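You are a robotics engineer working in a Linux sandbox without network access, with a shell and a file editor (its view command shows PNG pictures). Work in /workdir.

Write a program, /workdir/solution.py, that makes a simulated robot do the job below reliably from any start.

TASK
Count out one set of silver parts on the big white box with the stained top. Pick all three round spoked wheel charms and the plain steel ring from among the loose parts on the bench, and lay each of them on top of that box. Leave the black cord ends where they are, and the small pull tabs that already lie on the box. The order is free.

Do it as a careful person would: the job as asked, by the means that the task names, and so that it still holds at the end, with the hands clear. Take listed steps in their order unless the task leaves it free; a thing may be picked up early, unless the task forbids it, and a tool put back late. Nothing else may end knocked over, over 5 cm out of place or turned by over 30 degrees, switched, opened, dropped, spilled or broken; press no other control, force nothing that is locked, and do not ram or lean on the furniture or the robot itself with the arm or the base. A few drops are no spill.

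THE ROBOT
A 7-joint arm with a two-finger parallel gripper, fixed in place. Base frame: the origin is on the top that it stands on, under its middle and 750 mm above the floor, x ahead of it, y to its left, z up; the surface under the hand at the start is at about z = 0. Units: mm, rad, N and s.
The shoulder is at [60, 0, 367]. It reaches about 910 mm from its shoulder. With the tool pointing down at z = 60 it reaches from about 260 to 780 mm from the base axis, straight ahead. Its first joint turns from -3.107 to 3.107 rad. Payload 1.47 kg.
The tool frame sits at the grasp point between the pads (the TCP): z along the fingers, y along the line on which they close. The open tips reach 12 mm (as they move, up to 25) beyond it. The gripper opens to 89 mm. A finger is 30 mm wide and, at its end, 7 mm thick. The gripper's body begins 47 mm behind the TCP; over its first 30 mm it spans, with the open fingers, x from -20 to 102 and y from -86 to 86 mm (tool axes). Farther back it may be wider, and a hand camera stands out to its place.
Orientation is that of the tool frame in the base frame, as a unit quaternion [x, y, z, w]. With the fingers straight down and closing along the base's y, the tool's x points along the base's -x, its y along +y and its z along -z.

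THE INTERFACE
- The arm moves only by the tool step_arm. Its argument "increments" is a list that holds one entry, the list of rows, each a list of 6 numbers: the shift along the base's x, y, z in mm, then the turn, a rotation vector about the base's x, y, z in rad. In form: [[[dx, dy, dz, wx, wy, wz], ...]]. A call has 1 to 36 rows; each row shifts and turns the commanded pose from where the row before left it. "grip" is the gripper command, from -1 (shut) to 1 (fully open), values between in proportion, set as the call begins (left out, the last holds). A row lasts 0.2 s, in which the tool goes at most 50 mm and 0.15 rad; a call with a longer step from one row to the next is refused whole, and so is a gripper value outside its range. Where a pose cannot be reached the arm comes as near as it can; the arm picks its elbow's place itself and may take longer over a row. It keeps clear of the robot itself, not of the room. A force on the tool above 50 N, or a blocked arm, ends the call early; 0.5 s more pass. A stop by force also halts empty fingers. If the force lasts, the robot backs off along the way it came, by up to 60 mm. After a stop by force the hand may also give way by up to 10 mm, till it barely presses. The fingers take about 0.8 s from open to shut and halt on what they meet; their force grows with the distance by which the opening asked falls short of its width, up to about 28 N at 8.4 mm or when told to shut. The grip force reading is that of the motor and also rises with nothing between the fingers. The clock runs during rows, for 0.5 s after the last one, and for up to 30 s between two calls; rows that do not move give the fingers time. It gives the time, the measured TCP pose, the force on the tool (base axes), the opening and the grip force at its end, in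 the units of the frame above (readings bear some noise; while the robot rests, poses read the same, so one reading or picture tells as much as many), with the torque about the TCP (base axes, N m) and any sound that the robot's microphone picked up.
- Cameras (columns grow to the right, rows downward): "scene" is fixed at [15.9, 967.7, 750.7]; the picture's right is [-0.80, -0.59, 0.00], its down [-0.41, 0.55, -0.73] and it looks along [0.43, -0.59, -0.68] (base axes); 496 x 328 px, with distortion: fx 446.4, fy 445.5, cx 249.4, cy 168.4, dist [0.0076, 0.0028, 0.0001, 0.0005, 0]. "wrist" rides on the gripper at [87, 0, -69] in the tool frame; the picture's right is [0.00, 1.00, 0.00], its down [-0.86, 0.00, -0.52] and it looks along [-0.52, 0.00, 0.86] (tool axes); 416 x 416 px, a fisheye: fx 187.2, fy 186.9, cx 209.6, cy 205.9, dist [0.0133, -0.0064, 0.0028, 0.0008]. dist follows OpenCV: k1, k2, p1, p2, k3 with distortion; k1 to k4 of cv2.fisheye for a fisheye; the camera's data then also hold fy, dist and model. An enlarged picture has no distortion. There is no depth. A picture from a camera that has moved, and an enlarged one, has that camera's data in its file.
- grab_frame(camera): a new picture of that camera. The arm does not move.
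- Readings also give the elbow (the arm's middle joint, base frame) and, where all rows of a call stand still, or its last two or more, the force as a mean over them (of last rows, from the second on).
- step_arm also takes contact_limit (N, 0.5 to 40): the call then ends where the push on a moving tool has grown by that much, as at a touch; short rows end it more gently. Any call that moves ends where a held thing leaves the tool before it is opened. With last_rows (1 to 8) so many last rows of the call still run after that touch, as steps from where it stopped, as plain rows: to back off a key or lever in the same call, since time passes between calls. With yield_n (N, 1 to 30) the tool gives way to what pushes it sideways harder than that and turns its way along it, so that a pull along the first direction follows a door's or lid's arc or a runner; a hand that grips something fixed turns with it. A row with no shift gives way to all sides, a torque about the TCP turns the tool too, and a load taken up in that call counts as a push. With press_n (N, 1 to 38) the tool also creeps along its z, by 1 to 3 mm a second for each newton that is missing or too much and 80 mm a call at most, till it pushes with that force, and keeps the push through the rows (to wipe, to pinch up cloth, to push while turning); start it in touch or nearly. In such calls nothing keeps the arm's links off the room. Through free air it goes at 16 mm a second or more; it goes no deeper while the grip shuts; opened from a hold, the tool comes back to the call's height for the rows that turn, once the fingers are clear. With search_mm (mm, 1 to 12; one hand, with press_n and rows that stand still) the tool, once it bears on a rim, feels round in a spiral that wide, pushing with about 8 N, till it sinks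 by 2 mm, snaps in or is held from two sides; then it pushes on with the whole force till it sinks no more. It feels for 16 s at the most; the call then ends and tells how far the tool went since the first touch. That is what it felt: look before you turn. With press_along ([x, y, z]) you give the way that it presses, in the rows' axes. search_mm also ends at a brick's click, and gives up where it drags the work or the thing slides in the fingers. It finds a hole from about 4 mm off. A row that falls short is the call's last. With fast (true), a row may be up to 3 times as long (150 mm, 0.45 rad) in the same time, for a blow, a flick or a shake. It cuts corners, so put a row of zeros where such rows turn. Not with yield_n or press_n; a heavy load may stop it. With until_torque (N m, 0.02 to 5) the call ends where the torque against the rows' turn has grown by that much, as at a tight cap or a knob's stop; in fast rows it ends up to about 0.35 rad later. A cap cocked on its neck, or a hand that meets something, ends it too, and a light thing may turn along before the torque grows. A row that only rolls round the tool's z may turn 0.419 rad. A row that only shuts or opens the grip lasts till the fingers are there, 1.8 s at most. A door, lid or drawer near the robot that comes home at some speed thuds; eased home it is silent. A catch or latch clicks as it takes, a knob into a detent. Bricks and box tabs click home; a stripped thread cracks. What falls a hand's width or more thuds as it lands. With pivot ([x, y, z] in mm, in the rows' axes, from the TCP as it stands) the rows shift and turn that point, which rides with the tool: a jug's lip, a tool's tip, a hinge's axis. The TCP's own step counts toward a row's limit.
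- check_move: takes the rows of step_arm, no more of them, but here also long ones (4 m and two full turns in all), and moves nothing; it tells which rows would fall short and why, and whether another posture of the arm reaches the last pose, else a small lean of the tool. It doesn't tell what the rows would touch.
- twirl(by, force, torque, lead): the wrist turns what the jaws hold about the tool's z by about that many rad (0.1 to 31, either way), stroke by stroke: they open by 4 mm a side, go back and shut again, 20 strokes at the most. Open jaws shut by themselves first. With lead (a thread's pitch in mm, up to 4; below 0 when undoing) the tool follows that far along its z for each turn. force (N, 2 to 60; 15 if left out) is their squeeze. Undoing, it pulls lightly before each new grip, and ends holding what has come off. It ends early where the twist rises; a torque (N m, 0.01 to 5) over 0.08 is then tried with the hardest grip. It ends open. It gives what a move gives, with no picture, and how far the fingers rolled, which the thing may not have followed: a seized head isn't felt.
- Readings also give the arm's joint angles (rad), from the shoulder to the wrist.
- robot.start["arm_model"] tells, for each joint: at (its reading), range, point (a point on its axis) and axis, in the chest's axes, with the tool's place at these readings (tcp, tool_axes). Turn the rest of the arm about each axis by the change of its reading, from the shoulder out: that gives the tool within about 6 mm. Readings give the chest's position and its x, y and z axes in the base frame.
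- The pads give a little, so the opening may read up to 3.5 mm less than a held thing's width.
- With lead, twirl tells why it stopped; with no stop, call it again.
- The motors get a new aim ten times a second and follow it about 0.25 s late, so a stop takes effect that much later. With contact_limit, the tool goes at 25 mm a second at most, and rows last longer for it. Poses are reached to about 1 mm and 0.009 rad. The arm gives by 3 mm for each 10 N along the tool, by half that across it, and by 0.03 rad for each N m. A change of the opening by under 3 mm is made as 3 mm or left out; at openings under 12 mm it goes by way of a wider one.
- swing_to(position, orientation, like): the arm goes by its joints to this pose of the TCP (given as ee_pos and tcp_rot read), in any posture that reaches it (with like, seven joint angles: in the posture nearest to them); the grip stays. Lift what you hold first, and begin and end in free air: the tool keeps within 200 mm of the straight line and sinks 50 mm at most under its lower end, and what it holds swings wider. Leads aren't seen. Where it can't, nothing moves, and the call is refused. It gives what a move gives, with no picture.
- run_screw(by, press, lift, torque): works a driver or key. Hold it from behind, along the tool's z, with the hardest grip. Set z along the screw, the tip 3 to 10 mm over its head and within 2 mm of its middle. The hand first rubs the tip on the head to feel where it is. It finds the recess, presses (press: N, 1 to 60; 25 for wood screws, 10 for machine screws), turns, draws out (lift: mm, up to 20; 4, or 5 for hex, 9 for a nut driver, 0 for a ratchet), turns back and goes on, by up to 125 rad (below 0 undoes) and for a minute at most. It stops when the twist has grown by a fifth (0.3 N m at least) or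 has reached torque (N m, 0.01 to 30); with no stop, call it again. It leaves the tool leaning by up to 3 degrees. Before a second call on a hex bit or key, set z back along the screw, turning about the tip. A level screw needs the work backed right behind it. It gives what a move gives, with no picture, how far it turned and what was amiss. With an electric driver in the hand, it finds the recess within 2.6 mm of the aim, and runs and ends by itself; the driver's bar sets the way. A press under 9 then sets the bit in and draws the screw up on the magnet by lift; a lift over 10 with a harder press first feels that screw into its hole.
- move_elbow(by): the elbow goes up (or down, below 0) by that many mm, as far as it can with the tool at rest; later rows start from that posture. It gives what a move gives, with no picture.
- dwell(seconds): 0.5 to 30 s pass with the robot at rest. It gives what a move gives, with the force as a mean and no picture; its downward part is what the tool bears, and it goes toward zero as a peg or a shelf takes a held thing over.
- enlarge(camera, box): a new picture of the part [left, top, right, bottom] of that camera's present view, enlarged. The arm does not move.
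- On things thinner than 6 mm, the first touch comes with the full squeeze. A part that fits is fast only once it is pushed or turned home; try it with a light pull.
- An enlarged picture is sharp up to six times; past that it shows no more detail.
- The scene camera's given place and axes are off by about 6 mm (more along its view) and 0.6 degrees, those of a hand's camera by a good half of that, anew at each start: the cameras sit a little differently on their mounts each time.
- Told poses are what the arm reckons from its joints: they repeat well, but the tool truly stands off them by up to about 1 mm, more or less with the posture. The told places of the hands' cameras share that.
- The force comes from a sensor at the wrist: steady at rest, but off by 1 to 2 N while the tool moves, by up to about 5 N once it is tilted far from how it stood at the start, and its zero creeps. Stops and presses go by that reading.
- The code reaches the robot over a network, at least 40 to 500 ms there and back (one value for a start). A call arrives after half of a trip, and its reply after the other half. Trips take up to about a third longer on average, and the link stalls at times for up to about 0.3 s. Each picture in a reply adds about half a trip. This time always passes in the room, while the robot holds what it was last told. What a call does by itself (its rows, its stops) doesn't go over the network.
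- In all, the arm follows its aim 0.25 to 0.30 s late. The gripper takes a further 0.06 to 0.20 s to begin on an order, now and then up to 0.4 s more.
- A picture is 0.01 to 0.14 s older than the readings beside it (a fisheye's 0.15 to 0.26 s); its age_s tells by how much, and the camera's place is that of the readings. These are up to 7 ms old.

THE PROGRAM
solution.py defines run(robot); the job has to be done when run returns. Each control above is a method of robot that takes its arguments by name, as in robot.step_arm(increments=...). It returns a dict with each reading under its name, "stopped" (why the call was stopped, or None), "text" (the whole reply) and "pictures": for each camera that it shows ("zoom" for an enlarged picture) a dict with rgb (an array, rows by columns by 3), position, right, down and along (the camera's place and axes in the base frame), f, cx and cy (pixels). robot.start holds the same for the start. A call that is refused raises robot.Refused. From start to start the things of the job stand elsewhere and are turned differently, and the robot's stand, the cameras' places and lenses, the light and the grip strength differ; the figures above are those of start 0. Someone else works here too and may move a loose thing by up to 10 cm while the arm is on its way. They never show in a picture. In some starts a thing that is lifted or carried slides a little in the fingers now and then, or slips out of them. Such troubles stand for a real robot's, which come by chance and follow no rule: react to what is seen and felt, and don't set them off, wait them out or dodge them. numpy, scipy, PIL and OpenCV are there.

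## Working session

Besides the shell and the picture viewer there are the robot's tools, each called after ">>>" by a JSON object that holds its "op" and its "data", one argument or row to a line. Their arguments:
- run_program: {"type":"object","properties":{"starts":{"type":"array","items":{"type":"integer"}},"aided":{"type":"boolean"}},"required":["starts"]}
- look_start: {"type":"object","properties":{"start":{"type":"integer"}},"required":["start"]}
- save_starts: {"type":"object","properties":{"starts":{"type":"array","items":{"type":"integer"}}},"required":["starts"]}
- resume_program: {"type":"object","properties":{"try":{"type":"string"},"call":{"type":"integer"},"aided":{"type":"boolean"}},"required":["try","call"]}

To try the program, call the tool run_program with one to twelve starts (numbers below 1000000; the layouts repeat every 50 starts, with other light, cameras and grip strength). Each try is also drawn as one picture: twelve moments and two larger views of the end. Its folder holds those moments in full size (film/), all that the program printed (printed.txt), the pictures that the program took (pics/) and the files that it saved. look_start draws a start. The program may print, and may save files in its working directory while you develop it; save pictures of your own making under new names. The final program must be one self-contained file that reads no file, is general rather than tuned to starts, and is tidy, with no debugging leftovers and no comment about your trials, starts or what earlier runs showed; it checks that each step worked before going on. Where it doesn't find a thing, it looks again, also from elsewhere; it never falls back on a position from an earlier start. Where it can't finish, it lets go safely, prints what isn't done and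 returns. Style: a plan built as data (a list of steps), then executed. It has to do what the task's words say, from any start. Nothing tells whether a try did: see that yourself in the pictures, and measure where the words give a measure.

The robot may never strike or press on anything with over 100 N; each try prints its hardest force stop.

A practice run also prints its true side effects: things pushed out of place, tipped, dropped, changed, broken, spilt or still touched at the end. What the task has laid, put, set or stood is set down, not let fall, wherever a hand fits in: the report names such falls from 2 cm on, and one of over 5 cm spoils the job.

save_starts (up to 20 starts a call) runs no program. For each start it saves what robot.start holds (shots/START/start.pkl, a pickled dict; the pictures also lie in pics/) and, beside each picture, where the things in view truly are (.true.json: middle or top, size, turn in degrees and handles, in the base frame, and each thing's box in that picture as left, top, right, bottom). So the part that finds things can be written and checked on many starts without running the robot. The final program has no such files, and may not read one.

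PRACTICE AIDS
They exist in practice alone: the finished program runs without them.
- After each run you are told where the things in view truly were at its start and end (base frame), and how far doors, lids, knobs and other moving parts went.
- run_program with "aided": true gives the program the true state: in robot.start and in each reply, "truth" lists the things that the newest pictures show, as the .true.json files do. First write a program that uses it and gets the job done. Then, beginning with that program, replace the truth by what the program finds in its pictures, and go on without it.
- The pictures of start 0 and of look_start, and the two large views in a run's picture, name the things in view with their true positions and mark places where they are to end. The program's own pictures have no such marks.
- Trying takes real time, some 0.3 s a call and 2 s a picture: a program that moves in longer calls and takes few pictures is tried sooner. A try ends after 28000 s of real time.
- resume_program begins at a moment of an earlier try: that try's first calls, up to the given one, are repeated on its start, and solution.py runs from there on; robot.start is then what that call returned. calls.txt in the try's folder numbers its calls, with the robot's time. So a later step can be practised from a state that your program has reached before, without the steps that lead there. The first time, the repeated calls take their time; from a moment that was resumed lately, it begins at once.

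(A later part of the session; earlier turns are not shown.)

>>> {"op": "run_program", "data": {
  "starts": [30,31,32,33,34,35,36,37,38,39]
}}

```text
start 30: the program ran to its end; ended at 236 s after 140 calls; force stops 0; side effects: none; picture: runs/036_start30/film.png
truly, at the start (base frame, mm): wheel charm middle [503.0, 430.0, 2.0], turned -111.0 degrees; white counting box top top [723.0, 340.0, 90.0], turned -138.0 degrees; wheel charm middle [332.0, 337.0, 2.0], turned 113.0 degrees; wheel charm middle [285.0, 390.0, 2.0], turned -169.0 degrees; steel ring middle [399.0, 424.0, 2.0], turned 143.0 degrees; open parts carton middle [526.0, 135.0, 72.0], turned -135.0 degrees; long zip puller middle [425.0, 199.0, 17.0], turned -43.0 degrees; zip pull tab middle [452.0, 206.0, 16.0], turned -70.0 degrees; zip pull tab middle [441.0, 168.0, 16.0], turned -35.0 degrees; long zip puller middle [461.0, 173.0, 18.0], turned -20.0 degrees; zip pull tab middle [423.0, 166.0, 15.0], turned 178.0 degrees; teardrop zip puller middle [463.0, 207.0, 14.0], turned 167.0 degrees; zip pull tab middle [441.0, 155.0, 13.0], turned -17.0 degrees; zip pull tab middle [451.0, 230.0, 11.0], turned 153.0 degrees; long zip puller middle [474.0, 180.0, 14.0], turned -107.0 degrees; cord end middle [397.0, 186.0, 9.0], turned -34.0 degrees
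truly, at the end (base frame, mm): wheel charm middle [610.0, 344.0, 92.0], turned -112.0 degrees; white counting box top top [723.0, 340.0, 90.0], turned -138.0 degrees; wheel charm middle [695.0, 319.0, 92.0], turned 114.0 degrees; wheel charm middle [643.0, 372.0, 92.0], turned -170.0 degrees; steel ring middle [581.0, 325.0, 92.0], turned 141.0 degrees; open parts carton middle [526.0, 135.0, 72.0], turned -135.0 degrees; zip pull tab middle [414.0, 118.0, 16.0], turned -160.0 degrees; zip pull tab middle [423.0, 166.0, 15.0], turned 178.0 degrees; zip pull tab middle [441.0, 168.0, 16.0], turned -35.0 degrees; zip pull tab middle [426.0, 118.0, 15.0], turned 119.0 degrees; zip pull tab middle [389.0, 128.0, 14.0], turned -36.0 degrees; long zip puller middle [425.0, 199.0, 17.0], turned -43.0 degrees; long zip puller middle [461.0, 173.0, 18.0], turned -20.0 degrees; zip pull tab middle [441.0, 155.0, 13.0], turned -17.0 degrees; teardrop zip puller middle [442.0, 144.0, 12.0], turned 35.0 degrees; zip pull tab middle [414.0, 199.0, 14.0], turned 19.0 degrees
steel ring: 1 of 1 on the box
wheel charm: 3 of 3 on the box

start 31: the program ran to its end; ended at 379 s after 195 calls; force stops 0; side effects: none; picture: runs/036_start31/film.png
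truly, at the start (base frame, mm): wheel charm middle [401.0, 331.0, 2.0], turned 22.0 degrees; white counting box top top [671.0, 651.0, 90.0], turned -93.0 degrees; wheel charm middle [360.0, 587.0, 2.0], turned -45.0 degrees; wheel charm middle [453.0, 250.0, 2.0], turned 12.0 degrees; steel ring middle [414.0, 419.0, 2.0], turned 108.0 degrees; cord end middle [270.0, 400.0, 5.0], turned -50.0 degrees; long zip puller middle [560.0, 341.0, 17.0], turned 2.0 degrees; teardrop zip puller middle [581.0, 374.0, 14.0], turned -148.0 degrees; zip pull tab middle [593.0, 331.0, 16.0], turned 10.0 degrees; cord end middle [380.0, 530.0, 5.0], turned -90.0 degrees; zip pull tab middle [588.0, 401.0, 16.0], turned 170.0 degrees; zip pull tab middle [602.0, 322.0, 13.0], turned 28.0 degrees; cord end middle [595.0, 354.0, 9.0], turned 41.0 degrees; long zip puller middle [604.0, 348.0, 18.0], turned 25.0 degrees; long zip puller middle [608.0, 363.0, 14.0], turned -62.0 degrees; teardrop zip puller middle [611.0, 314.0, 12.0], turned 80.0 degrees
truly, at the end (base frame, mm): wheel charm middle [634.0, 569.0, 92.0], turned 38.0 degrees; white counting box top top [671.0, 651.0, 90.0], turned -93.0 degrees; wheel charm middle [585.0, 601.0, 92.0], turned -46.0 degrees; wheel charm middle [588.0, 643.0, 92.0], turned -74.0 degrees; steel ring middle [579.0, 566.0, 92.0], turned 107.0 degrees; cord end middle [270.0, 400.0, 5.0], turned -50.0 degrees; long zip puller middle [560.0, 341.0, 17.0], turned 2.0 degrees; zip pull tab middle [556.0, 382.0, 11.0], turned -162.0 degrees; cord end middle [574.0, 303.0, 9.0], turned 24.0 degrees; cord end middle [566.0, 354.0, 9.0], turned -4.0 degrees; zip pull tab middle [582.0, 317.0, 15.0], turned -137.0 degrees; cord end middle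 [579.0, 279.0, 9.0], turned 44.0 degrees; zip pull tab middle [585.0, 266.0, 14.0], turned 9.0 degrees; zip pull tab middle [574.0, 365.0, 16.0], turned -25.0 degrees; cord end middle [380.0, 530.0, 5.0], turned -90.0 degrees; cord end middle [564.0, 383.0, 9.0], turned 57.0 degrees
lay wheel charm 3 of 3 on the box: stopped in row 9: the held thing left the tool; the commanded pose is now the measured one
steel ring: 1 of 1 on the box
wheel charm: 3 of 3 on the box

start 32: the program ran to its end; ended at 360 s after 168 calls; force stops 0; side effects: none; picture: runs/036_start32/film.png
truly, at the start (base frame, mm): wheel charm middle [449.0, 283.0, 2.0], turned -44.0 degrees; white counting box top top [671.0, 651.0, 90.0], turned -93.0 degrees; wheel charm middle [303.0, 597.0, 2.0], turned 37.0 degrees; wheel charm middle [351.0, 220.0, 2.0], turned 7.0 degrees; steel ring middle [330.0, 421.0, 2.0], turned 163.0 degrees; cord end middle [270.0, 400.0, 5.0], turned -50.0 degrees; cord end middle [380.0, 530.0, 5.0], turned -90.0 degrees; zip pull tab middle [641.0, 350.0, 16.0], turned 32.0 degrees; zip pull tab middle [641.0, 532.0, 91.0], turned -20.0 degrees; zip pull tab middle [643.0, 283.0, 15.0], turned 39.0 degrees
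truly, at the end (base frame, mm): wheel charm middle [616.0, 566.0, 92.0], turned -104.0 degrees; white counting box top top [671.0, 651.0, 90.0], turned -93.0 degrees; wheel charm middle [588.0, 616.0, 92.0], turned 39.0 degrees; wheel charm middle [641.0, 600.0, 92.0], turned 7.0 degrees; steel ring middle [581.0, 580.0, 92.0], turned 162.0 degrees; cord end middle [270.0, 400.0, 5.0], turned -50.0 degrees; long zip puller middle [560.0, 341.0, 17.0], turned 2.0 degrees; cord end middle [569.0, 287.0, 9.0], turned 36.0 degrees; cord end middle [575.0, 261.0, 9.0], turned -50.0 degrees; cord end middle [570.0, 317.0, 9.0], turned -89.0 degrees; cord end middle [574.0, 303.0, 9.0], turned 24.0 degrees; zip pull tab middle [585.0, 266.0, 14.0], turned 9.0 degrees; cord end middle [579.0, 279.0, 9.0], turned 44.0 degrees; zip pull tab middle [582.0, 317.0, 15.0], turned -137.0 degrees; zip pull tab middle [556.0, 382.0, 11.0], turned -162.0 degrees; cord end middle [566.0, 354.0, 9.0], turned -4.0 degrees
lay wheel charm 3 of 3 on the box: stopped in row 16: the held thing left the tool; the commanded pose is now the measured one
steel ring: 1 of 1 on the box
wheel charm: 3 of 3 on the box

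start 33: the program ran to its end; ended at 303 s after 140 calls; force stops 0; side effects: none; picture: runs/036_start33/film.png
truly, at the start (base frame, mm): wheel charm middle [289.0, 281.0, 2.0], turned 77.0 degrees; white counting box top top [723.0, 340.0, 90.0], turned -138.0 degrees; wheel charm middle [465.0, 560.0, 2.0], turned 126.0 degrees; wheel charm middle [359.0, 342.0, 2.0], turned -130.0 degrees; steel ring middle [498.0, 462.0, 2.0], turned -23.0 degrees; open parts carton middle [526.0, 134.0, 72.0], turned -135.0 degrees; zip pull tab middle [617.0, 276.0, 91.0], turned -65.0 degrees; long zip puller middle [425.0, 199.0, 17.0], turned -43.0 degrees; zip pull tab middle [452.0, 206.0, 16.0], turned -70.0 degrees; long zip puller middle [461.0, 173.0, 18.0], turned -20.0 degrees; zip pull tab middle [441.0, 168.0, 16.0], turned -35.0 degrees; teardrop zip puller middle [463.0, 207.0, 14.0], turned 167.0 degrees; zip pull tab middle [414.0, 199.0, 14.0], turned 19.0 degrees; zip pull tab middle [423.0, 166.0, 15.0], turned 178.0 degrees; zip pull tab middle [488.0, 222.0, 16.0], turned 125.0 degrees; long zip puller middle [474.0, 180.0, 14.0], turned -107.0 degrees
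truly, at the end (base frame, mm): wheel charm middle [697.0, 309.0, 92.0], turned 77.0 degrees; white counting box top top [723.0, 340.0, 90.0], turned -138.0 degrees; wheel charm middle [636.0, 370.0, 92.0], turned 126.0 degrees; wheel charm middle [675.0, 357.0, 92.0], turned -131.0 degrees; steel ring middle [602.0, 345.0, 92.0], turned -22.0 degrees; open parts carton middle [526.0, 134.0, 72.0], turned -135.0 degrees; zip pull tab middle [414.0, 118.0, 16.0], turned -160.0 degrees; zip pull tab middle [423.0, 166.0, 15.0], turned 178.0 degrees; zip pull tab middle [441.0, 168.0, 16.0], turned -35.0 degrees; zip pull tab middle [426.0, 118.0, 15.0], turned 119.0 degrees; zip pull tab middle [389.0, 128.0, 14.0], turned -36.0 degrees; long zip puller middle [425.0, 199.0, 17.0], turned -43.0 degrees; long zip puller middle [461.0, 173.0, 18.0], turned -20.0 degrees; zip pull tab middle [442.0, 155.0, 13.0], turned -17.0 degrees; teardrop zip puller middle [442.0, 144.0, 12.0], turned 35.0 degrees; zip pull tab middle [414.0, 199.0, 14.0], turned 19.0 degrees
steel ring: 1 of 1 on the box
wheel charm: 3 of 3 on the box

start 34: the program ran to its end; ended at 295 s after 158 calls; force stops 0; side effects: none; picture: runs/036_start34/film.png
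truly, at the start (base frame, mm): wheel charm middle [344.0, 152.0, 2.0], turned 119.0 degrees; white counting box top top [751.0, -171.0, 90.0], turned 177.0 degrees; wheel charm middle [762.0, 113.0, 2.0], turned 47.0 degrees; wheel charm middle [371.0, 83.0, 2.0], turned -18.0 degrees; steel ring middle [500.0, 167.0, 2.0], turned 78.0 degrees; blue tissue pack middle [220.0, -214.0, 23.0]; cord end middle [356.0, -252.0, 9.0], turned -176.0 degrees; cord end middle [349.0, -301.0, 9.0], turned -71.0 degrees; cord end middle [357.0, -232.0, 9.0], turned -140.0 degrees; zip pull tab middle [385.0, -292.0, 16.0], turned 124.0 degrees; zip pull tab middle [395.0, -260.0, 18.0], turned 30.0 degrees; cord end middle [351.0, -217.0, 9.0], turned -64.0 degrees; cord end middle [361.0, -311.0, 9.0], turned -109.0 degrees; zip pull tab middle [376.0, -208.0, 14.0], turned 165.0 degrees; cord end middle [377.0, -240.0, 9.0], turned -152.0 degrees; cord end middle [361.0, -332.0, 9.0], turned -6.0 degrees
truly, at the end (base frame, mm): wheel charm middle [733.0, -142.0, 92.0], turned 120.0 degrees; white counting box top top [751.0, -171.0, 90.0], turned 177.0 degrees; wheel charm middle [750.0, -93.0, 92.0], turned 46.0 degrees; wheel charm middle [678.0, -89.0, 92.0], turned -79.0 degrees; steel ring middle [641.0, -82.0, 92.0], turned 78.0 degrees; open parts carton middle [467.0, -177.0, 72.0], turned 180.0 degrees; long zip puller middle [448.0, -104.0, 18.0], turned -65.0 degrees; zip pull tab middle [434.0, -128.0, 15.0], turned -123.0 degrees; zip pull tab middle [431.0, -93.0, 16.0], turned -80.0 degrees; zip pull tab middle [450.0, -142.0, 16.0], turned -58.0 degrees; zip pull tab middle [422.0, -102.0, 13.0], turned -62.0 degrees; zip pull tab middle [385.0,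 -118.0, 15.0], turned 74.0 degrees; zip pull tab middle [376.0, -109.0, 16.0], turned 155.0 degrees; zip pull tab middle [417.0, -82.0, 15.0], turned 133.0 degrees; zip pull tab middle [440.0, -151.0, 14.0], turned -126.0 degrees; teardrop zip puller middle [414.0, -111.0, 12.0], turned -10.0 degrees
steel ring: 1 of 1 on the box
wheel charm: 3 of 3 on the box

start 35: the program ran to its end; ended at 297 s after 152 calls; force stops 0; side effects: none; picture: runs/036_start35/film.png
truly, at the start (base frame, mm): wheel charm middle [415.0, 275.0, 2.0], turned 47.0 degrees; white counting box top top [671.0, 651.0, 90.0], turned -93.0 degrees; wheel charm middle [389.0, 387.0, 2.0], turned -42.0 degrees; wheel charm middle [329.0, 521.0, 2.0], turned 80.0 degrees; steel ring middle [353.0, 470.0, 2.0], turned 87.0 degrees; cord end middle [270.0, 400.0, 5.0], turned -50.0 degrees; cord end middle [380.0, 530.0, 5.0], turned -90.0 degrees
truly, at the end (base frame, mm): wheel charm middle [634.0, 595.0, 92.0], turned 46.0 degrees; white counting box top top [671.0, 651.0, 90.0], turned -93.0 degrees; wheel charm middle [591.0, 641.0, 92.0], turned -41.0 degrees; wheel charm middle [594.0, 582.0, 92.0], turned 85.0 degrees; steel ring middle [584.0, 556.0, 92.0], turned 85.0 degrees; cord end middle [270.0, 400.0, 5.0], turned -50.0 degrees; long zip puller middle [560.0, 341.0, 17.0], turned 2.0 degrees; cord end middle [569.0, 287.0, 9.0], turned 36.0 degrees; cord end middle [575.0, 261.0, 9.0], turned -50.0 degrees; cord end middle [570.0, 317.0, 9.0], turned -89.0 degrees; cord end middle [574.0, 303.0, 9.0], turned 24.0 degrees; zip pull tab middle [585.0, 266.0, 14.0], turned 9.0 degrees; cord end middle [579.0, 279.0, 9.0], turned 44.0 degrees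; zip pull tab middle [582.0, 317.0, 15.0], turned -137.0 degrees; zip pull tab middle [556.0, 382.0, 11.0], turned -162.0 degrees; cord end middle [566.0, 354.0, 9.0], turned -4.0 degrees
lay wheel charm 1 of 3 on the box: stopped in row 12: the held thing left the tool; the commanded pose is now the measured one
steel ring: 1 of 1 on the box
wheel charm: 3 of 3 on the box

start 36: the program ran to its end; ended at 265 s after 146 calls; force stops 0; side effects: none; picture: runs/036_start36/film.png
truly, at the start (base frame, mm): wheel charm middle [286.0, 293.0, 2.0], turned 69.0 degrees; white counting box top top [723.0, 340.0, 90.0], turned -138.0 degrees; wheel charm middle [329.0, 454.0, 2.0], turned -79.0 degrees; wheel charm middle [326.0, 351.0, 2.0], turned 125.0 degrees; steel ring middle [263.0, 222.0, 2.0], turned 176.0 degrees; cord end middle [262.0, 446.0, 5.0], turned -95.0 degrees; long zip puller middle [425.0, 199.0, 17.0], turned -43.0 degrees; zip pull tab middle [451.0, 230.0, 11.0], turned 153.0 degrees; zip pull tab middle [452.0, 206.0, 16.0], turned -70.0 degrees; cord end middle [464.0, 262.0, 9.0], turned -20.0 degrees; zip pull tab middle [389.0, 128.0, 14.0], turned -36.0 degrees; zip pull tab middle [441.0, 168.0, 16.0], turned -35.0 degrees; teardrop zip puller middle [463.0, 207.0, 14.0], turned 167.0 degrees; cord end middle [431.0, 460.0, 5.0], turned -135.0 degrees; zip pull tab middle [414.0, 118.0, 16.0], turned -160.0 degrees; long zip puller middle [461.0, 173.0, 18.0], turned -20.0 degrees
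truly, at the end (base frame, mm): wheel charm middle [695.0, 321.0, 92.0], turned 69.0 degrees; white counting box top top [723.0, 340.0, 90.0], turned -138.0 degrees; wheel charm middle [645.0, 376.0, 92.0], turned -77.0 degrees; wheel charm middle [612.0, 347.0, 92.0], turned 125.0 degrees; steel ring middle [580.0, 326.0, 92.0], turned 103.0 degrees; open parts carton middle [526.0, 135.0, 72.0], turned -135.0 degrees; zip pull tab middle [414.0, 118.0, 16.0], turned -160.0 degrees; zip pull tab middle [423.0, 166.0, 15.0], turned 178.0 degrees; zip pull tab middle [441.0, 168.0, 16.0], turned -35.0 degrees; zip pull tab middle [426.0, 118.0, 15.0], turned 119.0 degrees; zip pull tab middle [389.0, 128.0, 14.0], turned -36.0 degrees; long zip puller middle [425.0, 199.0, 17.0], turned -43.0 degrees; long zip puller middle [461.0, 173.0, 18.0], turned -20.0 degrees; zip pull tab middle [441.0, 155.0, 13.0], turned -17.0 degrees; teardrop zip puller middle [442.0, 144.0, 12.0], turned 35.0 degrees; zip pull tab middle [414.0, 199.0, 14.0], turned 19.0 degrees
steel ring: 1 of 1 on the box
wheel charm: 3 of 3 on the box

start 37: the program ran to its end; ended at 266 s after 152 calls; force stops 0; side effects: none; picture: runs/036_start37/film.png
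truly, at the start (base frame, mm): wheel charm middle [322.0, 519.0, 2.0], turned 127.0 degrees; white counting box top top [671.0, 651.0, 90.0], turned -93.0 degrees; wheel charm middle [329.0, 275.0, 2.0], turned -132.0 degrees; wheel charm middle [418.0, 459.0, 2.0], turned -13.0 degrees; steel ring middle [416.0, 556.0, 2.0], turned -10.0 degrees; cord end middle [270.0, 400.0, 5.0], turned -50.0 degrees; zip pull tab middle [609.0, 276.0, 16.0], turned -115.0 degrees; long zip puller middle [604.0, 348.0, 18.0], turned 25.0 degrees; teardrop zip puller middle [611.0, 314.0, 12.0], turned 80.0 degrees; zip pull tab middle [618.0, 285.0, 15.0], turned 164.0 degrees; cord end middle [614.0, 255.0, 9.0], turned 20.0 degrees; cord end middle [380.0, 530.0, 5.0], turned -90.0 degrees; zip pull tab middle [628.0, 334.0, 15.0], turned -33.0 degrees; zip pull tab middle [630.0, 312.0, 10.0], turned -1.0 degrees; zip pull tab middle [643.0, 283.0, 15.0], turned 39.0 degrees; zip pull tab middle [641.0, 350.0, 16.0], turned 32.0 degrees
truly, at the end (base frame, mm): wheel charm middle [590.0, 600.0, 92.0], turned 122.0 degrees; white counting box top top [671.0, 651.0, 90.0], turned -93.0 degrees; wheel charm middle [652.0, 608.0, 92.0], turned -135.0 degrees; wheel charm middle [636.0, 568.0, 92.0], turned -13.0 degrees; steel ring middle [584.0, 564.0, 92.0], turned -10.0 degrees; cord end middle [270.0, 400.0, 5.0], turned -50.0 degrees; long zip puller middle [560.0, 341.0, 17.0], turned 2.0 degrees; cord end middle [569.0, 287.0, 9.0], turned 36.0 degrees; cord end middle [575.0, 261.0, 9.0], turned -50.0 degrees; cord end middle [570.0, 317.0, 9.0], turned -89.0 degrees; cord end middle [574.0, 303.0, 9.0], turned 24.0 degrees; zip pull tab middle [585.0, 266.0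, 14.0], turned 9.0 degrees; cord end middle [579.0, 279.0, 9.0], turned 44.0 degrees; zip pull tab middle [582.0, 317.0, 15.0], turned -137.0 degrees; zip pull tab middle [556.0, 382.0, 11.0], turned -162.0 degrees; cord end middle [566.0, 354.0, 9.0], turned -4.0 degrees
steel ring: 1 of 1 on the box
wheel charm: 3 of 3 on the box

start 38: the program ran to its end; ended at 329 s after 156 calls; force stops 0; side effects: none; picture: runs/036_start38/film.png
truly, at the start (base frame, mm): wheel charm middle [336.0, 350.0, 2.0], turned 168.0 degrees; white counting box top top [688.0, 375.0, 90.0], turned -138.0 degrees; wheel charm middle [319.0, 459.0, 2.0], turned -31.0 degrees; wheel charm middle [435.0, 459.0, 2.0], turned -164.0 degrees; steel ring middle [254.0, 390.0, 2.0], turned -135.0 degrees; cord end middle [226.0, 481.0, 5.0], turned -95.0 degrees; long zip puller middle [426.0, 208.0, 18.0], turned -20.0 degrees; zip pull tab middle [433.0, 181.0, 15.0], turned -78.0 degrees; cord end middle [396.0, 495.0, 5.0], turned -135.0 degrees; zip pull tab middle [488.0, 274.0, 14.0], turned -169.0 degrees; zip pull tab middle [488.0, 258.0, 13.0], turned 174.0 degrees; zip pull tab middle [453.0, 183.0, 16.0], turned -13.0 degrees; zip pull tab middle [407.0, 134.0, 15.0], turned -6.0 degrees; cord end middle [387.0, 124.0, 9.0], turned -111.0 degrees; zip pull tab middle [453.0, 169.0, 14.0], turned -81.0 degrees; open parts carton middle [491.0, 170.0, 72.0], turned -135.0 degrees
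truly, at the end (base frame, mm): wheel charm middle [656.0, 385.0, 92.0], turned 105.0 degrees; white counting box top top [688.0, 375.0, 90.0], turned -138.0 degrees; wheel charm middle [606.0, 407.0, 92.0], turned -35.0 degrees; wheel charm middle [575.0, 380.0, 92.0], turned -118.0 degrees; steel ring middle [547.0, 360.0, 92.0], turned -135.0 degrees; open parts carton middle [491.0, 170.0, 72.0], turned -135.0 degrees; zip pull tab middle [378.0, 154.0, 16.0], turned -160.0 degrees; zip pull tab middle [391.0, 154.0, 15.0], turned 119.0 degrees; zip pull tab middle [406.0, 204.0, 16.0], turned -35.0 degrees; long zip puller middle [426.0, 208.0, 18.0], turned -20.0 degrees; zip pull tab middle [433.0, 181.0, 15.0], turned -78.0 degrees; zip pull tab middle [388.0, 201.0, 15.0], turned 178.0 degrees; zip pull tab middle [406.0, 191.0, 13.0], turned -17.0 degrees; zip pull tab middle [407.0, 134.0, 15.0], turned -6.0 degrees; teardrop zip puller middle [406.0, 179.0, 12.0], turned 35.0 degrees; zip pull tab middle [421.0, 132.0, 14.0], turned -50.0 degrees
steel ring: 1 of 1 on the box
wheel charm: 3 of 3 on the box

start 39: the program ran to its end; ended at 345 s after 185 calls; force stops 0; side effects: none; picture: runs/036_start39/film.png
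truly, at the start (base frame, mm): wheel charm middle [389.0, 342.0, 2.0], turned -59.0 degrees; white counting box top top [723.0, 340.0, 90.0], turned -138.0 degrees; wheel charm middle [541.0, 503.0, 2.0], turned 177.0 degrees; wheel charm middle [406.0, 508.0, 2.0], turned -41.0 degrees; steel ring middle [458.0, 545.0, 2.0], turned 109.0 degrees; open parts carton middle [526.0, 135.0, 72.0], turned -135.0 degrees; zip pull tab middle [484.0, 49.0, 14.0], turned -150.0 degrees; zip pull tab middle [465.0, 63.0, 14.0], turned -175.0 degrees; zip pull tab middle [494.0, 71.0, 14.0], turned 139.0 degrees; zip pull tab middle [507.0, 52.0, 14.0], turned 52.0 degrees; zip pull tab middle [533.0, 25.0, 18.0], turned 75.0 degrees; cord end middle [472.0, 24.0, 9.0], turned -18.0 degrees; zip pull tab middle [525.0, 23.0, 14.0], turned -104.0 degrees; zip pull tab middle [457.0, 97.0, 14.0], turned -50.0 degrees; zip pull tab middle [443.0, 99.0, 15.0], turned -6.0 degrees; cord end middle [487.0, 18.0, 9.0], turned -95.0 degrees
truly, at the end (base frame, mm): wheel charm middle [685.0, 346.0, 92.0], turned -52.0 degrees; white counting box top top [723.0, 340.0, 90.0], turned -138.0 degrees; wheel charm middle [647.0, 380.0, 92.0], turned 177.0 degrees; wheel charm middle [645.0, 326.0, 92.0], turned -114.0 degrees; steel ring middle [606.0, 349.0, 92.0], turned 108.0 degrees; open parts carton middle [526.0, 135.0, 72.0], turned -135.0 degrees; long zip puller middle [425.0, 199.0, 17.0], turned -43.0 degrees; zip pull tab middle [423.0, 166.0, 15.0], turned 178.0 degrees; zip pull tab middle [441.0, 168.0, 16.0], turned -35.0 degrees; zip pull tab middle [414.0, 199.0, 14.0], turned 19.0 degrees; zip pull tab middle [414.0, 118.0, 16.0], turned -160.0 degrees; zip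 pull tab middle [389.0, 128.0, 14.0], turned -36.0 degrees; long zip puller middle [461.0, 173.0, 18.0], turned -20.0 degrees; zip pull tab middle [441.0, 155.0, 13.0], turned -17.0 degrees; zip pull tab middle [452.0, 206.0, 16.0], turned -70.0 degrees; cord end middle [397.0, 186.0, 9.0], turned -34.0 degrees
lay wheel charm 2 of 3 on the box: stopped in row 8: the held thing left the tool; the commanded pose is now the measured one
steel ring: 1 of 1 on the box
wheel charm: 3 of 3 on the box
```

```bash
cd /workdir && md5sum solution.py dev/main.py dev/main_v8.py && wc -l solution.py && ls | head -50
```

```text
2960d6659072b26620161e0403eca839  solution.py
2960d6659072b26620161e0403eca839  dev/main.py
2960d6659072b26620161e0403eca839  dev/main_v8.py
1087 solution.py
dev
pics
runs
shots
solution.py
start0
```

```bash
cd /workdir && sed -n 1,420p solution.py
```

```text
"""Lay the three wheel charms and the steel ring on top of the stained white box.

Lengths are in mm and angles in rad, in the base frame. A hand pose is the array
[x, y, z, yaw, lean]: the middle of the fingertips, the heading of the hand's camera side,
and how far the fingers point out towards that side.
"""
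from collections import namedtuple
from functools import lru_cache, partial
from itertools import cycle, islice, product

import cv2
import numpy as np
from scipy import ndimage, optimize
from scipy.spatial.transform import Rotation

CHARM, RING, CORD_END = "wheel charm", "steel ring", "cord end"
WANTED = {RING: 1, CHARM: 3}
RADIUS = {CHARM: 16.5, RING: 11.5, CORD_END: 12.0}
LEAST_SCORE = {CHARM: 0.33, RING: 0.42}
PART_HEIGHT = 4.0
BENCH, BOX_TOP = 0.0, 90.0
BOX_SIZE = np.array([300.0, 240.0])
BOX_BORDER = 15.0          # parts have to lie wholly inside this border of the top
CLUTTER_HEIGHT = 135.0     # taken for whatever is neither bare bench nor the box
CLUTTER_OVERHANG = 0.35    # how far its walls may lean out unseen, for each mm of height
LAYER_STEP = 55.0          # the clutter is mapped at the bench and at two heights this far apart

SHOULDER = np.array([60.0, 0.0, 367.0])
WRIST_REACH = 642.0
WRIST_BACK, WRIST_ASIDE = 270.7, 76.0  # the wrist joint's place from the fingertips
WRIST_RADIUS = 60.0
MAX_TWIST = 2.8
STRIDE, TURN = 46.0, 0.13  # in one row
FULL_GAP = 88.9
TIP = 24.0                 # from the TCP to the fingertips
HALF_FINGER = 15.0
CAMERA_OFFSET = 87.0       # from the fingers' axis
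TRAVEL_HEIGHT = 180.0
SURVEY_HEIGHT = 260.0
BOX_VIEW_HEIGHT = 300.0
NEAR = 25.0                # height of the last look before a touch
LIFT = 16.0                # parts are carried this low, so that a slip does no harm
BRUSH_HEIGHT = 13.0        # above all that lies flat, below the top of a part that stands on its edge
SEARCH_RANGE = 480.0       # from the box, by way of bare bench
GRASP_PLAY, RELEASE_PLAY = 14.0, 10.0
PRESS_GAP = {CHARM: 0.0, RING: 12.0}             # a ring is slid by one fingertip in its hole, since two would wedge
PRESS_ASIDE = {CHARM: [0.0], RING: [-9.5, 9.5]}  # from the middle of the hand to what bears on the part
CALIBRATION_STANCES = [(-2.3, (0, 0)), (-0.8, (0, 110)), (-0.8, (0, -110)),  # twist, and shift in the hand's axes
                       (0.8, (80, 0)), (0.8, (-110, 0)), (2.3, (0, 0))]

Thing = namedtuple("Thing", "kind xy level score")
Step = namedtuple("Step", "name act done tries vital", defaults=[False])
# The gap kept from walls, the share of unseen overhang allowed for, and the least height for passing over small things
Care = namedtuple("Care", "margin overhang headroom", defaults=[6.0, 1.0, LIFT + PART_HEIGHT])
WARY, TIGHT, BY_FEEL, OVER_THINGS = Care(), Care(2.0), Care(-2.0, 0.25), Care(headroom=LIFT - 2)


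class Setback(Exception):
    """A move or a look did not turn out as it should have."""


# ---------------------------------------------------------------- geometry

def length(vectors):
    return np.linalg.norm(vectors, axis=-1)


def heading(angle):
    return np.stack([np.cos(angle), np.sin(angle)], -1)


def turned(angle):
    return np.array([heading(angle), heading(angle + np.pi / 2)]).T


def around(count):
    return heading(np.arange(count) * 2 * np.pi / count)


def azimuth(xy):
    return np.arctan2(xy[..., 1] - SHOULDER[1], xy[..., 0] - SHOULDER[0])


def stretch(xy):
    return length(xy[..., :2] - SHOULDER[:2])


def at_height(xy, z):
    return np.concatenate([xy, np.full(xy.shape[:-1] + (1,), z)], -1)


def outside_box(box, xy):
    """How far these points lie outside the box's outline; negative inside it."""
    beyond = np.abs((xy - box[:2]) @ turned(box[2])) - BOX_SIZE / 2
    return length(np.maximum(beyond, 0)) + np.minimum(beyond.max(-1), 0)


def box_points(box, shares):
    """Points of the box's top, given as shares from -1 to 1 of its length and width."""
    return box[:2] + (np.asarray(shares) * BOX_SIZE / 2) @ turned(box[2]).T


def tool_axes(poses):
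    """The tool's x, y and z axes as columns."""
    c, s = np.cos(poses[..., 3]), np.sin(poses[..., 3])
    up, out = np.cos(poses[..., 4]), np.sin(poses[..., 4])
    rows = [[c * up, s, c * out], [s * up, -c, s * out], [out, 0 * c, -up]]
    return np.stack([np.stack(row, -1) for row in rows], -2)


def resting(xy, level, yaw, lean=0.0):
    """The pose in which the fingertips just touch that level."""
    return np.array([*xy, level + HALF_FINGER * abs(np.sin(lean)), yaw, lean])


def shifted(poses, xy=(0, 0), up=0.0):
    return poses + [*xy, up, 0, 0]


def backed(poses, height):
    """The poses drawn back along the fingers, though never on a shallow slope, until they are at least that high."""
    fingers = tool_axes(poses)[..., 2]
    run = -fingers[..., :2] / np.maximum(-fingers[..., 2:], length(fingers[..., :2])[..., None] / 0.6)
    rise = np.maximum(height - poses[..., 2:3], 0)
    return np.concatenate([poses[..., :2] + run * rise, poses[..., 2:3] + rise, poses[..., 3:]], -1)


def sampled(poses, step, turn):
    path = [poses[0]]
    for a, b in zip(poses, poses[1:]):
        count = int(max(length((b - a)[:3]) / step, length((b - a)[3:]) / turn)) + 1
        path.extend(np.linspace(a, b, count + 1)[1:])


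def wrist_place(poses):
    fingers = tool_axes(poses)[..., 2]
    outward = at_height(heading(azimuth(poses)), 0.0)
    outward -= fingers * (outward * fingers).sum(-1, keepdims=True)
    return poses[..., :3] - WRIST_BACK * fingers - WRIST_ASIDE * outward / length(outward)[..., None]


def in_reach(poses):
    wrist = wrist_place(poses)
    return ((length(wrist - SHOULDER) <= WRIST_REACH) & (stretch(wrist) >= 130)
            & (np.abs(poses[..., 3] - azimuth(poses)) <= MAX_TWIST))


def drawn_in(pose):
    """The pose, moved towards the shoulder until it is well within reach."""
    outward = heading(azimuth(pose))
    while stretch(pose) > 500 and not in_reach(shifted(pose, 10 * outward)):
        pose = shifted(pose, -10 * outward)
    return pose


def viewpoint(xy, height, twist=0.0, lean=0.0):
    """The pose within reach that comes nearest to holding the fingertips above xy."""
    pose = np.array([*xy, height, azimuth(xy) + twist, lean])
    return drawn_in(shifted(pose, heading(azimuth(xy)) * max(300 - stretch(xy), 0)))


@lru_cache
def hand_skin(gap, load):
    """Points on the hand, and on a held disc of radius load, in tool axes from the fingertips."""
    half, knuckle = gap / 2, 62 + 0.27 * gap
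    fingers = [(0, 15, half + 7, 6), (12, 15, half + 9, 10), (25, 17, half + 20, 14),
               (38, 20, (half + 20 + knuckle) / 2, 14), (50, 20, knuckle, 14), (70, 20, knuckle, 14)]
    cuts = [(depth, -wide, wide, side * half, side * outer, pitch)
            for depth, wide, outer, pitch in fingers for side in (1, -1)]
    cuts += [(depth, back, front, -wide, wide, 18) for depth, back, front, wide in
             [(54, -25, 25, 52), (80, -31, 31, 52), (105, -37, 37, 52), (140, -37, 37, 52), (174, -55, 55, 55),
              (101, -58, -37, 25), (139, -58, -37, 25), (69, 72, 107, 14), (93, 37, 107, 14), (117, 37, 107, 14)]]
    points = [(x, y, -depth) for depth, x0, x1, y0, y1, pitch in cuts
              for x in np.linspace(x0, x1, int(abs(x1 - x0) / pitch) + 2)
              for y in np.linspace(y0, y1, int(abs(y1 - y0) / pitch) + 2) if x in (x0, x1) or y in (y0, y1)]
    return np.vstack([points, at_height(load * around(12), -PART_HEIGHT / 2)])


# ---------------------------------------------------------------- pictures

class Grid:
    """A level square of cells; the first index runs along x, the second along y."""

    def __init__(self, centre, half, pitch):
        self.pitch = pitch
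        self.corner = np.asarray(centre, float) - half
        steps = np.arange(0.0, 2 * half + pitch / 2, pitch)
        self.xy = self.corner + np.stack(np.meshgrid(steps, steps, indexing="ij"), -1)

    def read(self, layer, xy):
        at = (np.asarray(xy) - self.corner) / self.pitch
        return ndimage.map_coordinates(layer, at.reshape(-1, 2).T, order=1, mode="nearest").reshape(at.shape[:-1])

    def distance(self, mask):
        """Each cell's distance from the mask; negative inside it."""
        return (ndimage.distance_transform_edt(~mask) - ndimage.distance_transform_edt(mask)) * self.pitch

    def morph(self, mask, operation, radius):
        size = 2 * round(radius / self.pitch) + 1
        disc = cv2.getStructuringElement(cv2.MORPH_ELLIPSE, (size, size))
        return cv2.morphologyEx(mask.astype(np.uint8), operation, disc) > 0


class View:
    """A picture and its camera, corrected by a mounting error (shift and turn in the camera's axes)."""

    def __init__(self, picture, mount_error=np.zeros(6), mask_hand=False):
        self.picture, self.mask_hand = picture, mask_hand
        axes = np.array([picture[k] for k in ("right", "down", "along")], float).T
        self.place = picture["position"] + axes @ mount_error[:3]
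        self.axes = axes @ Rotation.from_rotvec(mount_error[3:]).as_matrix()

    def local(self, points):
        return (points - self.place) @ self.axes

    def on_level(self, local, z):
        ray = self.axes @ local
        return (self.place + ray * (z - self.place[2]) / ray[2])[:2]

    def moved_along_rays(self, xy, z, new_z):
        return self.place[:2] + (xy - self.place[:2]) * (self.place[2] - new_z) / (self.place[2] - z)

    def pixels(self, local):
        camera = self.picture
        side = length(local[..., :2]) + 1e-9
        k = camera.get("dist", np.zeros(4))
        if camera.get("model") == "fisheye":
            r = np.arctan2(side, local[..., 2])
            r = r * np.polyval([k[3], k[2], k[1], k[0], 1], r * r)
        else:
            r = side / np.maximum(local[..., 2], 1e-3)
            r = r * np.polyval([k[1], k[0], 1], np.minimum(r * r, 2))
        focal = [camera["f"], camera.get("fy", camera["f"])]
        return local[..., :2] * (r / side)[..., None] * focal + [camera["cx"], camera["cy"]]

    def shows(self, points):
        local = self.local(points)
        uv = self.pixels(local)
        seen = ((uv >= 1) & (uv <= np.array(self.picture["rgb"].shape[1::-1]) - 2)).all(-1)
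        seen &= local[..., 2] > 0.5 * length(local)
        return seen & (local[..., 1] < 0.06 * local[..., 2]) if self.mask_hand else seen

    def from_above(self, grid, z):
        """The level z as seen from straight above, and which of its cells the picture shows."""
        points = at_height(grid.xy, z)
        uv = self.pixels(self.local(points)).clip(-9, 9999).astype(np.float32)
        top = cv2.remap(self.picture["rgb"].astype(np.float32), uv, None, cv2.INTER_LINEAR,
                        borderMode=cv2.BORDER_REPLICATE)
        return top + 4, self.shows(points)


def white_balanced(top, seen):
    shade = top.mean(-1)
    return top / np.median(top[seen & (shade >= np.percentile(shade[seen], 60))], axis=0)


def edge_field(top, pitch, blur, faint):
    """Edge directions as doubled angles, of length near 1 wherever the contrast per mm beats faint."""
    gx, gy = np.gradient(cv2.GaussianBlur(np.log(top), (0, 0), blur / pitch), pitch, axis=(0, 1))
    field = ((gx + 1j * gy) ** 2).mean(-1)
    return field / (np.abs(field) + faint ** 2)


def match(layer, kernel):
    """The mean agreement of the layer with the kernel laid on each cell."""
    kernel = kernel / np.abs(kernel).sum()
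    sides = (np.real, np.imag) if np.iscomplexobj(layer) else (np.real,)
    return sum(cv2.filter2D(side(layer).astype(np.float32), -1, side(kernel).astype(np.float32),
                            borderType=cv2.BORDER_CONSTANT) for side in sides)


def distinct(things):
    """One finding for each place: a charm's rim or a cord end's outline can also pass for a ring."""
    kept = []
    for thing in sorted(things, key=lambda thing: ((CHARM, CORD_END, RING).index(thing.kind), -thing.score)):
        if all(length(thing.xy - other.xy) > 15 for other in kept):
            kept.append(thing)
    return kept


def find_parts(view, centre, radius, level):
    """The charms and rings near centre, known by their circular edges and a charm's spokes."""
    grid = Grid(centre, radius + 20, 0.5)
    top, seen = view.from_above(grid, level + PART_HEIGHT / 2)
    field = edge_field(top, grid.pitch, 0.45, 0.03) * seen
    offset = Grid((0, 0), 18, grid.pitch).xy @ [1, 1j]
    distance, angle = np.abs(offset), np.angle(offset)

    def circling(inner, outer, sectors):
        band = (distance >= inner) & (distance <= outer)
        sector = np.floor((angle + np.pi) / (2 * np.pi) * sectors) % sectors
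        each = np.sort([match(field, (band & (sector == k)) * np.exp(2j * angle)) for k in range(sectors)], axis=0)
        return (each.mean(0) + each[:2].mean(0)) / 2

    scores = {CHARM: 0.6 * circling(12, 17.5, 6) - 0.5 * circling(4.5, 9, 1), RING: circling(7.5, 12.2, 6)}
    shade, parts = top.mean(-1), []
    for kind, score in scores.items():
        peaks = (score == ndimage.maximum_filter(score, 25)) & (score > LEAST_SCORE[kind]) & seen
        for peak in zip(*np.nonzero(peaks)):
            away = length(grid.xy - grid.xy[peak])
            is_glare = shade[away < 5].mean() > 1.15 * np.percentile(shade[(away > 14) & (away < 17)], 75)
            if kind == CHARM or not is_glare:
                weight = np.maximum(score - 0.8 * score[peak], 0) * (away < 4)
                parts.append(Thing(kind, np.tensordot(weight, grid.xy, 2) / weight.sum(), level, float(score[peak])))
    return [part for part in distinct(parts) if length(part.xy - centre) <= radius]


def find_cord_ends(view, centre, radius):
    """The small black lumps on the bench near centre."""
    grid = Grid(centre, radius + 20, 1.0)
    top, seen = view.from_above(grid, BENCH + PART_HEIGHT)
    shade = cv2.GaussianBlur(top.mean(-1), (0, 0), 1)
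    dark = grid.morph(seen & (shade < 0.42 * ndimage.grey_closing(shade, 25)), cv2.MORPH_OPEN, 2)
    labels, count = ndimage.label(dark)
    lumps = [grid.xy[labels == k + 1] for k in range(count)]
    return [Thing(CORD_END, cells.mean(0), BENCH, 1.0) for cells in lumps
            if 50 < len(cells) < 500 and length(cells.mean(0) - centre) <= radius]


def find_upright_parts(view, centre, radius):
    """The middle and the facing of each dull oblong near centre that may be a part standing on its edge."""
    grid = Grid(centre, radius + 60, 1.0)
    top, seen = view.from_above(grid, BENCH + BRUSH_HEIGHT)
    shade = cv2.GaussianBlur(top.min(-1), (0, 0), 0.8)
    dark = shade < 0.72 * ndimage.grey_closing(cv2.medianBlur(shade, 5), 35)
    dark &= shade < 0.8 * cv2.medianBlur(shade.clip(0, 255).astype(np.uint8), 51)
    offset, widened = Grid((0, 0), 28, grid.pitch).xy, np.uint8(grid.morph(dark | ~seen, cv2.MORPH_DILATE, 1))
    for normal in around(120)[:60]:  # long straight marks are joints in the bench
        line = (np.abs(offset @ normal) < 0.5) & (length(offset) <= 28)
        dark &= cv2.morphologyEx(widened, cv2.MORPH_OPEN, np.uint8(line)) == 0
    labels, count = ndimage.label(grid.morph(grid.morph(dark, cv2.MORPH_OPEN, 1), cv2.MORPH_CLOSE, 5))
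    for blob in (labels == k + 1 for k in range(count)):
        cells, colour = grid.xy[blob], top[blob].mean(0)
        if len(cells) > 90 and colour.max() < 1.6 * colour.min() and length(cells.mean(0) - centre) <= radius:
            across, along = np.linalg.eigh(np.cov(cells.T))[1].T
            if 22 <= np.ptp(cells @ along) <= 45:
                yield cells.mean(0), across


def find_tabs(view, box, centre, radius):
    """Points of the box's top that are greyer or far sharper than the stain around them."""
    grid = Grid(centre, radius, 1.0)
    top, seen = view.from_above(grid, BOX_TOP + 1)
    brown = cv2.GaussianBlur(np.log(top[..., 0] / top[..., 2]), (0, 0), 2)[::2, ::2]
    gx, gy = np.gradient(cv2.GaussianBlur(np.log(top.mean(-1)), (0, 0), 0.8))
    sharp = np.sqrt(cv2.GaussianBlur(gx ** 2 + gy ** 2, (0, 0), 2.5))[::2, ::2]
    tab = (ndimage.median_filter(brown, 17) - brown > 0.07) | (sharp > 2.4 * ndimage.median_filter(sharp, 17) + 0.01)
    tab &= (seen & (outside_box(box, grid.xy) < -BOX_BORDER))[::2, ::2]
    return grid.xy[::2, ::2][ndimage.binary_opening(tab, np.ones((2, 2)))]


def find_bare_bench(view, grid, box):
    """The cells in which this view shows pale, colourless bench, or only a small thing lying on it."""
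    top, seen = view.from_above(grid, BENCH)
    seen &= length(grid.xy - view.place[:2]) < 1.6 * view.place[2]
    for z in np.linspace(BENCH, BOX_TOP, 5):
        seen &= outside_box(box, view.moved_along_rays(grid.xy, BENCH, z)) > 0
    top = white_balanced(top, seen)
    shade = top.mean(-1)
    bare = seen & (shade > 0.35) & (length(top / shade[..., None] - 1) < 0.13)
    bare = grid.morph(grid.morph(bare, cv2.MORPH_OPEN, 12), cv2.MORPH_CLOSE, 20)
    return grid.morph(bare, cv2.MORPH_OPEN, 32)


def spot_box(view, centre, radius):
    """The pose (x, y, turn) at which a pale rectangle of the box's size most clearly has a brown middle, or None."""
    grid = Grid(centre, radius, 6.0)
    top, seen = view.from_above(grid, BOX_TOP)
    top = white_balanced(top, seen)
    shade = top.mean(-1)
    brown = ((top[..., 0] - top[..., 2]) / shade).clip(-0.3, 0.3)
    pale = seen & (shade > 0.3)
    field = edge_field(top, grid.pitch, 4.0, 0.006) * seen
    offset = Grid((0, 0), 180, grid.pitch).xy
    candidates = []
    for turn in np.radians(np.arange(0, 180, 3)):
        beyond = np.abs(offset @ turned(turn)) - BOX_SIZE / 2
        out = beyond.max(-1)
        edges = (np.abs(out) < 5) * np.where(beyond[..., 0] > beyond[..., 1], 1, -1) * np.exp(2j * turn)
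        stain = (match(brown, out < -65) - match(brown, (out < -8) & (out > -35))) / 0.06
        score = match(field, edges).clip(0) * stain.clip(0, 1) * match(pale, out < -8) ** 4
        best = np.unravel_index(score.argmax(), score.shape)
        candidates.append((score[best], np.array([*grid.xy[best], turn])))
    score, box = max(candidates, key=lambda candidate: candidate[0])
    return box if score > 0.3 else None


def fit_box(view, guess):
    """The guess moved onto the edges of the box's top, or None unless all four of them show."""
    grid = Grid(guess[:2], 240, 1.0)
    top, seen = view.from_above(grid, BOX_TOP)
    field = ndimage.gaussian_filter(edge_field(top, grid.pitch, 1.2, 0.02) * seen, 1.2)
    normals, offsets, shifts = around(4), np.arange(-40, 41), np.arange(-30, 30.1, 0.5)
    outline = normals[:, None] + np.linspace(-0.88, 0.88, 60)[:, None] * normals[:, None, ::-1]
    lines = outline + offsets[:, None, None, None] * normals[:, None] / (BOX_SIZE / 2)
    fits = []
    for turn in guess[2] + np.radians(np.arange(-5, 5.1, 0.2)):
        across = np.exp(2j * turn) * (normals @ [1, 1j])[:, None] ** 2
        profiles = (grid.read(field, box_points(np.r_[guess[:2], turn], lines)) * across.conj()).real.mean(-1).T
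        for scale in np.linspace(0.94, 1.06, 25):  # an error in the camera's height changes the apparent size
            grown = (scale - 1) * BOX_SIZE / 2
            pairs = np.array([[np.interp(grown[k] + side * shifts, offsets, profiles[k + 1 - side]) for side in (1, -1)]
                              for k in (0, 1)])
            best = pairs.sum(1).argmax(1)
            middle = guess[:2] + turned(turn) @ shifts[best]
            fits.append((pairs[(0, 1), :, best], np.r_[view.place[:2] + (middle - view.place[:2]) / scale, turn]))
    support, box = max(fits, key=lambda fit: fit[0].sum())
    return box if support.min() > 0.15 and support.mean() > 0.45 else None


def fit_mount(sightings):
    """The hand camera's mounting error that makes sightings (picture, ray, z) of one point agree, and their spread."""
    def scatter(error):
        places = np.array([View(picture, error).on_level(ray, z) for picture, ray, z in sightings])
        return (places - places.mean(0)).ravel()

    usual = np.array([3.0, 3.0, 6.0, 0.006, 0.006, 0.006])
    error = optimize.least_squares(lambda e: np.r_[scatter(e) / 0.5, e / usual], np.zeros(6), x_scale=usual).x
    return error, np.abs(scatter(error)).max()
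```

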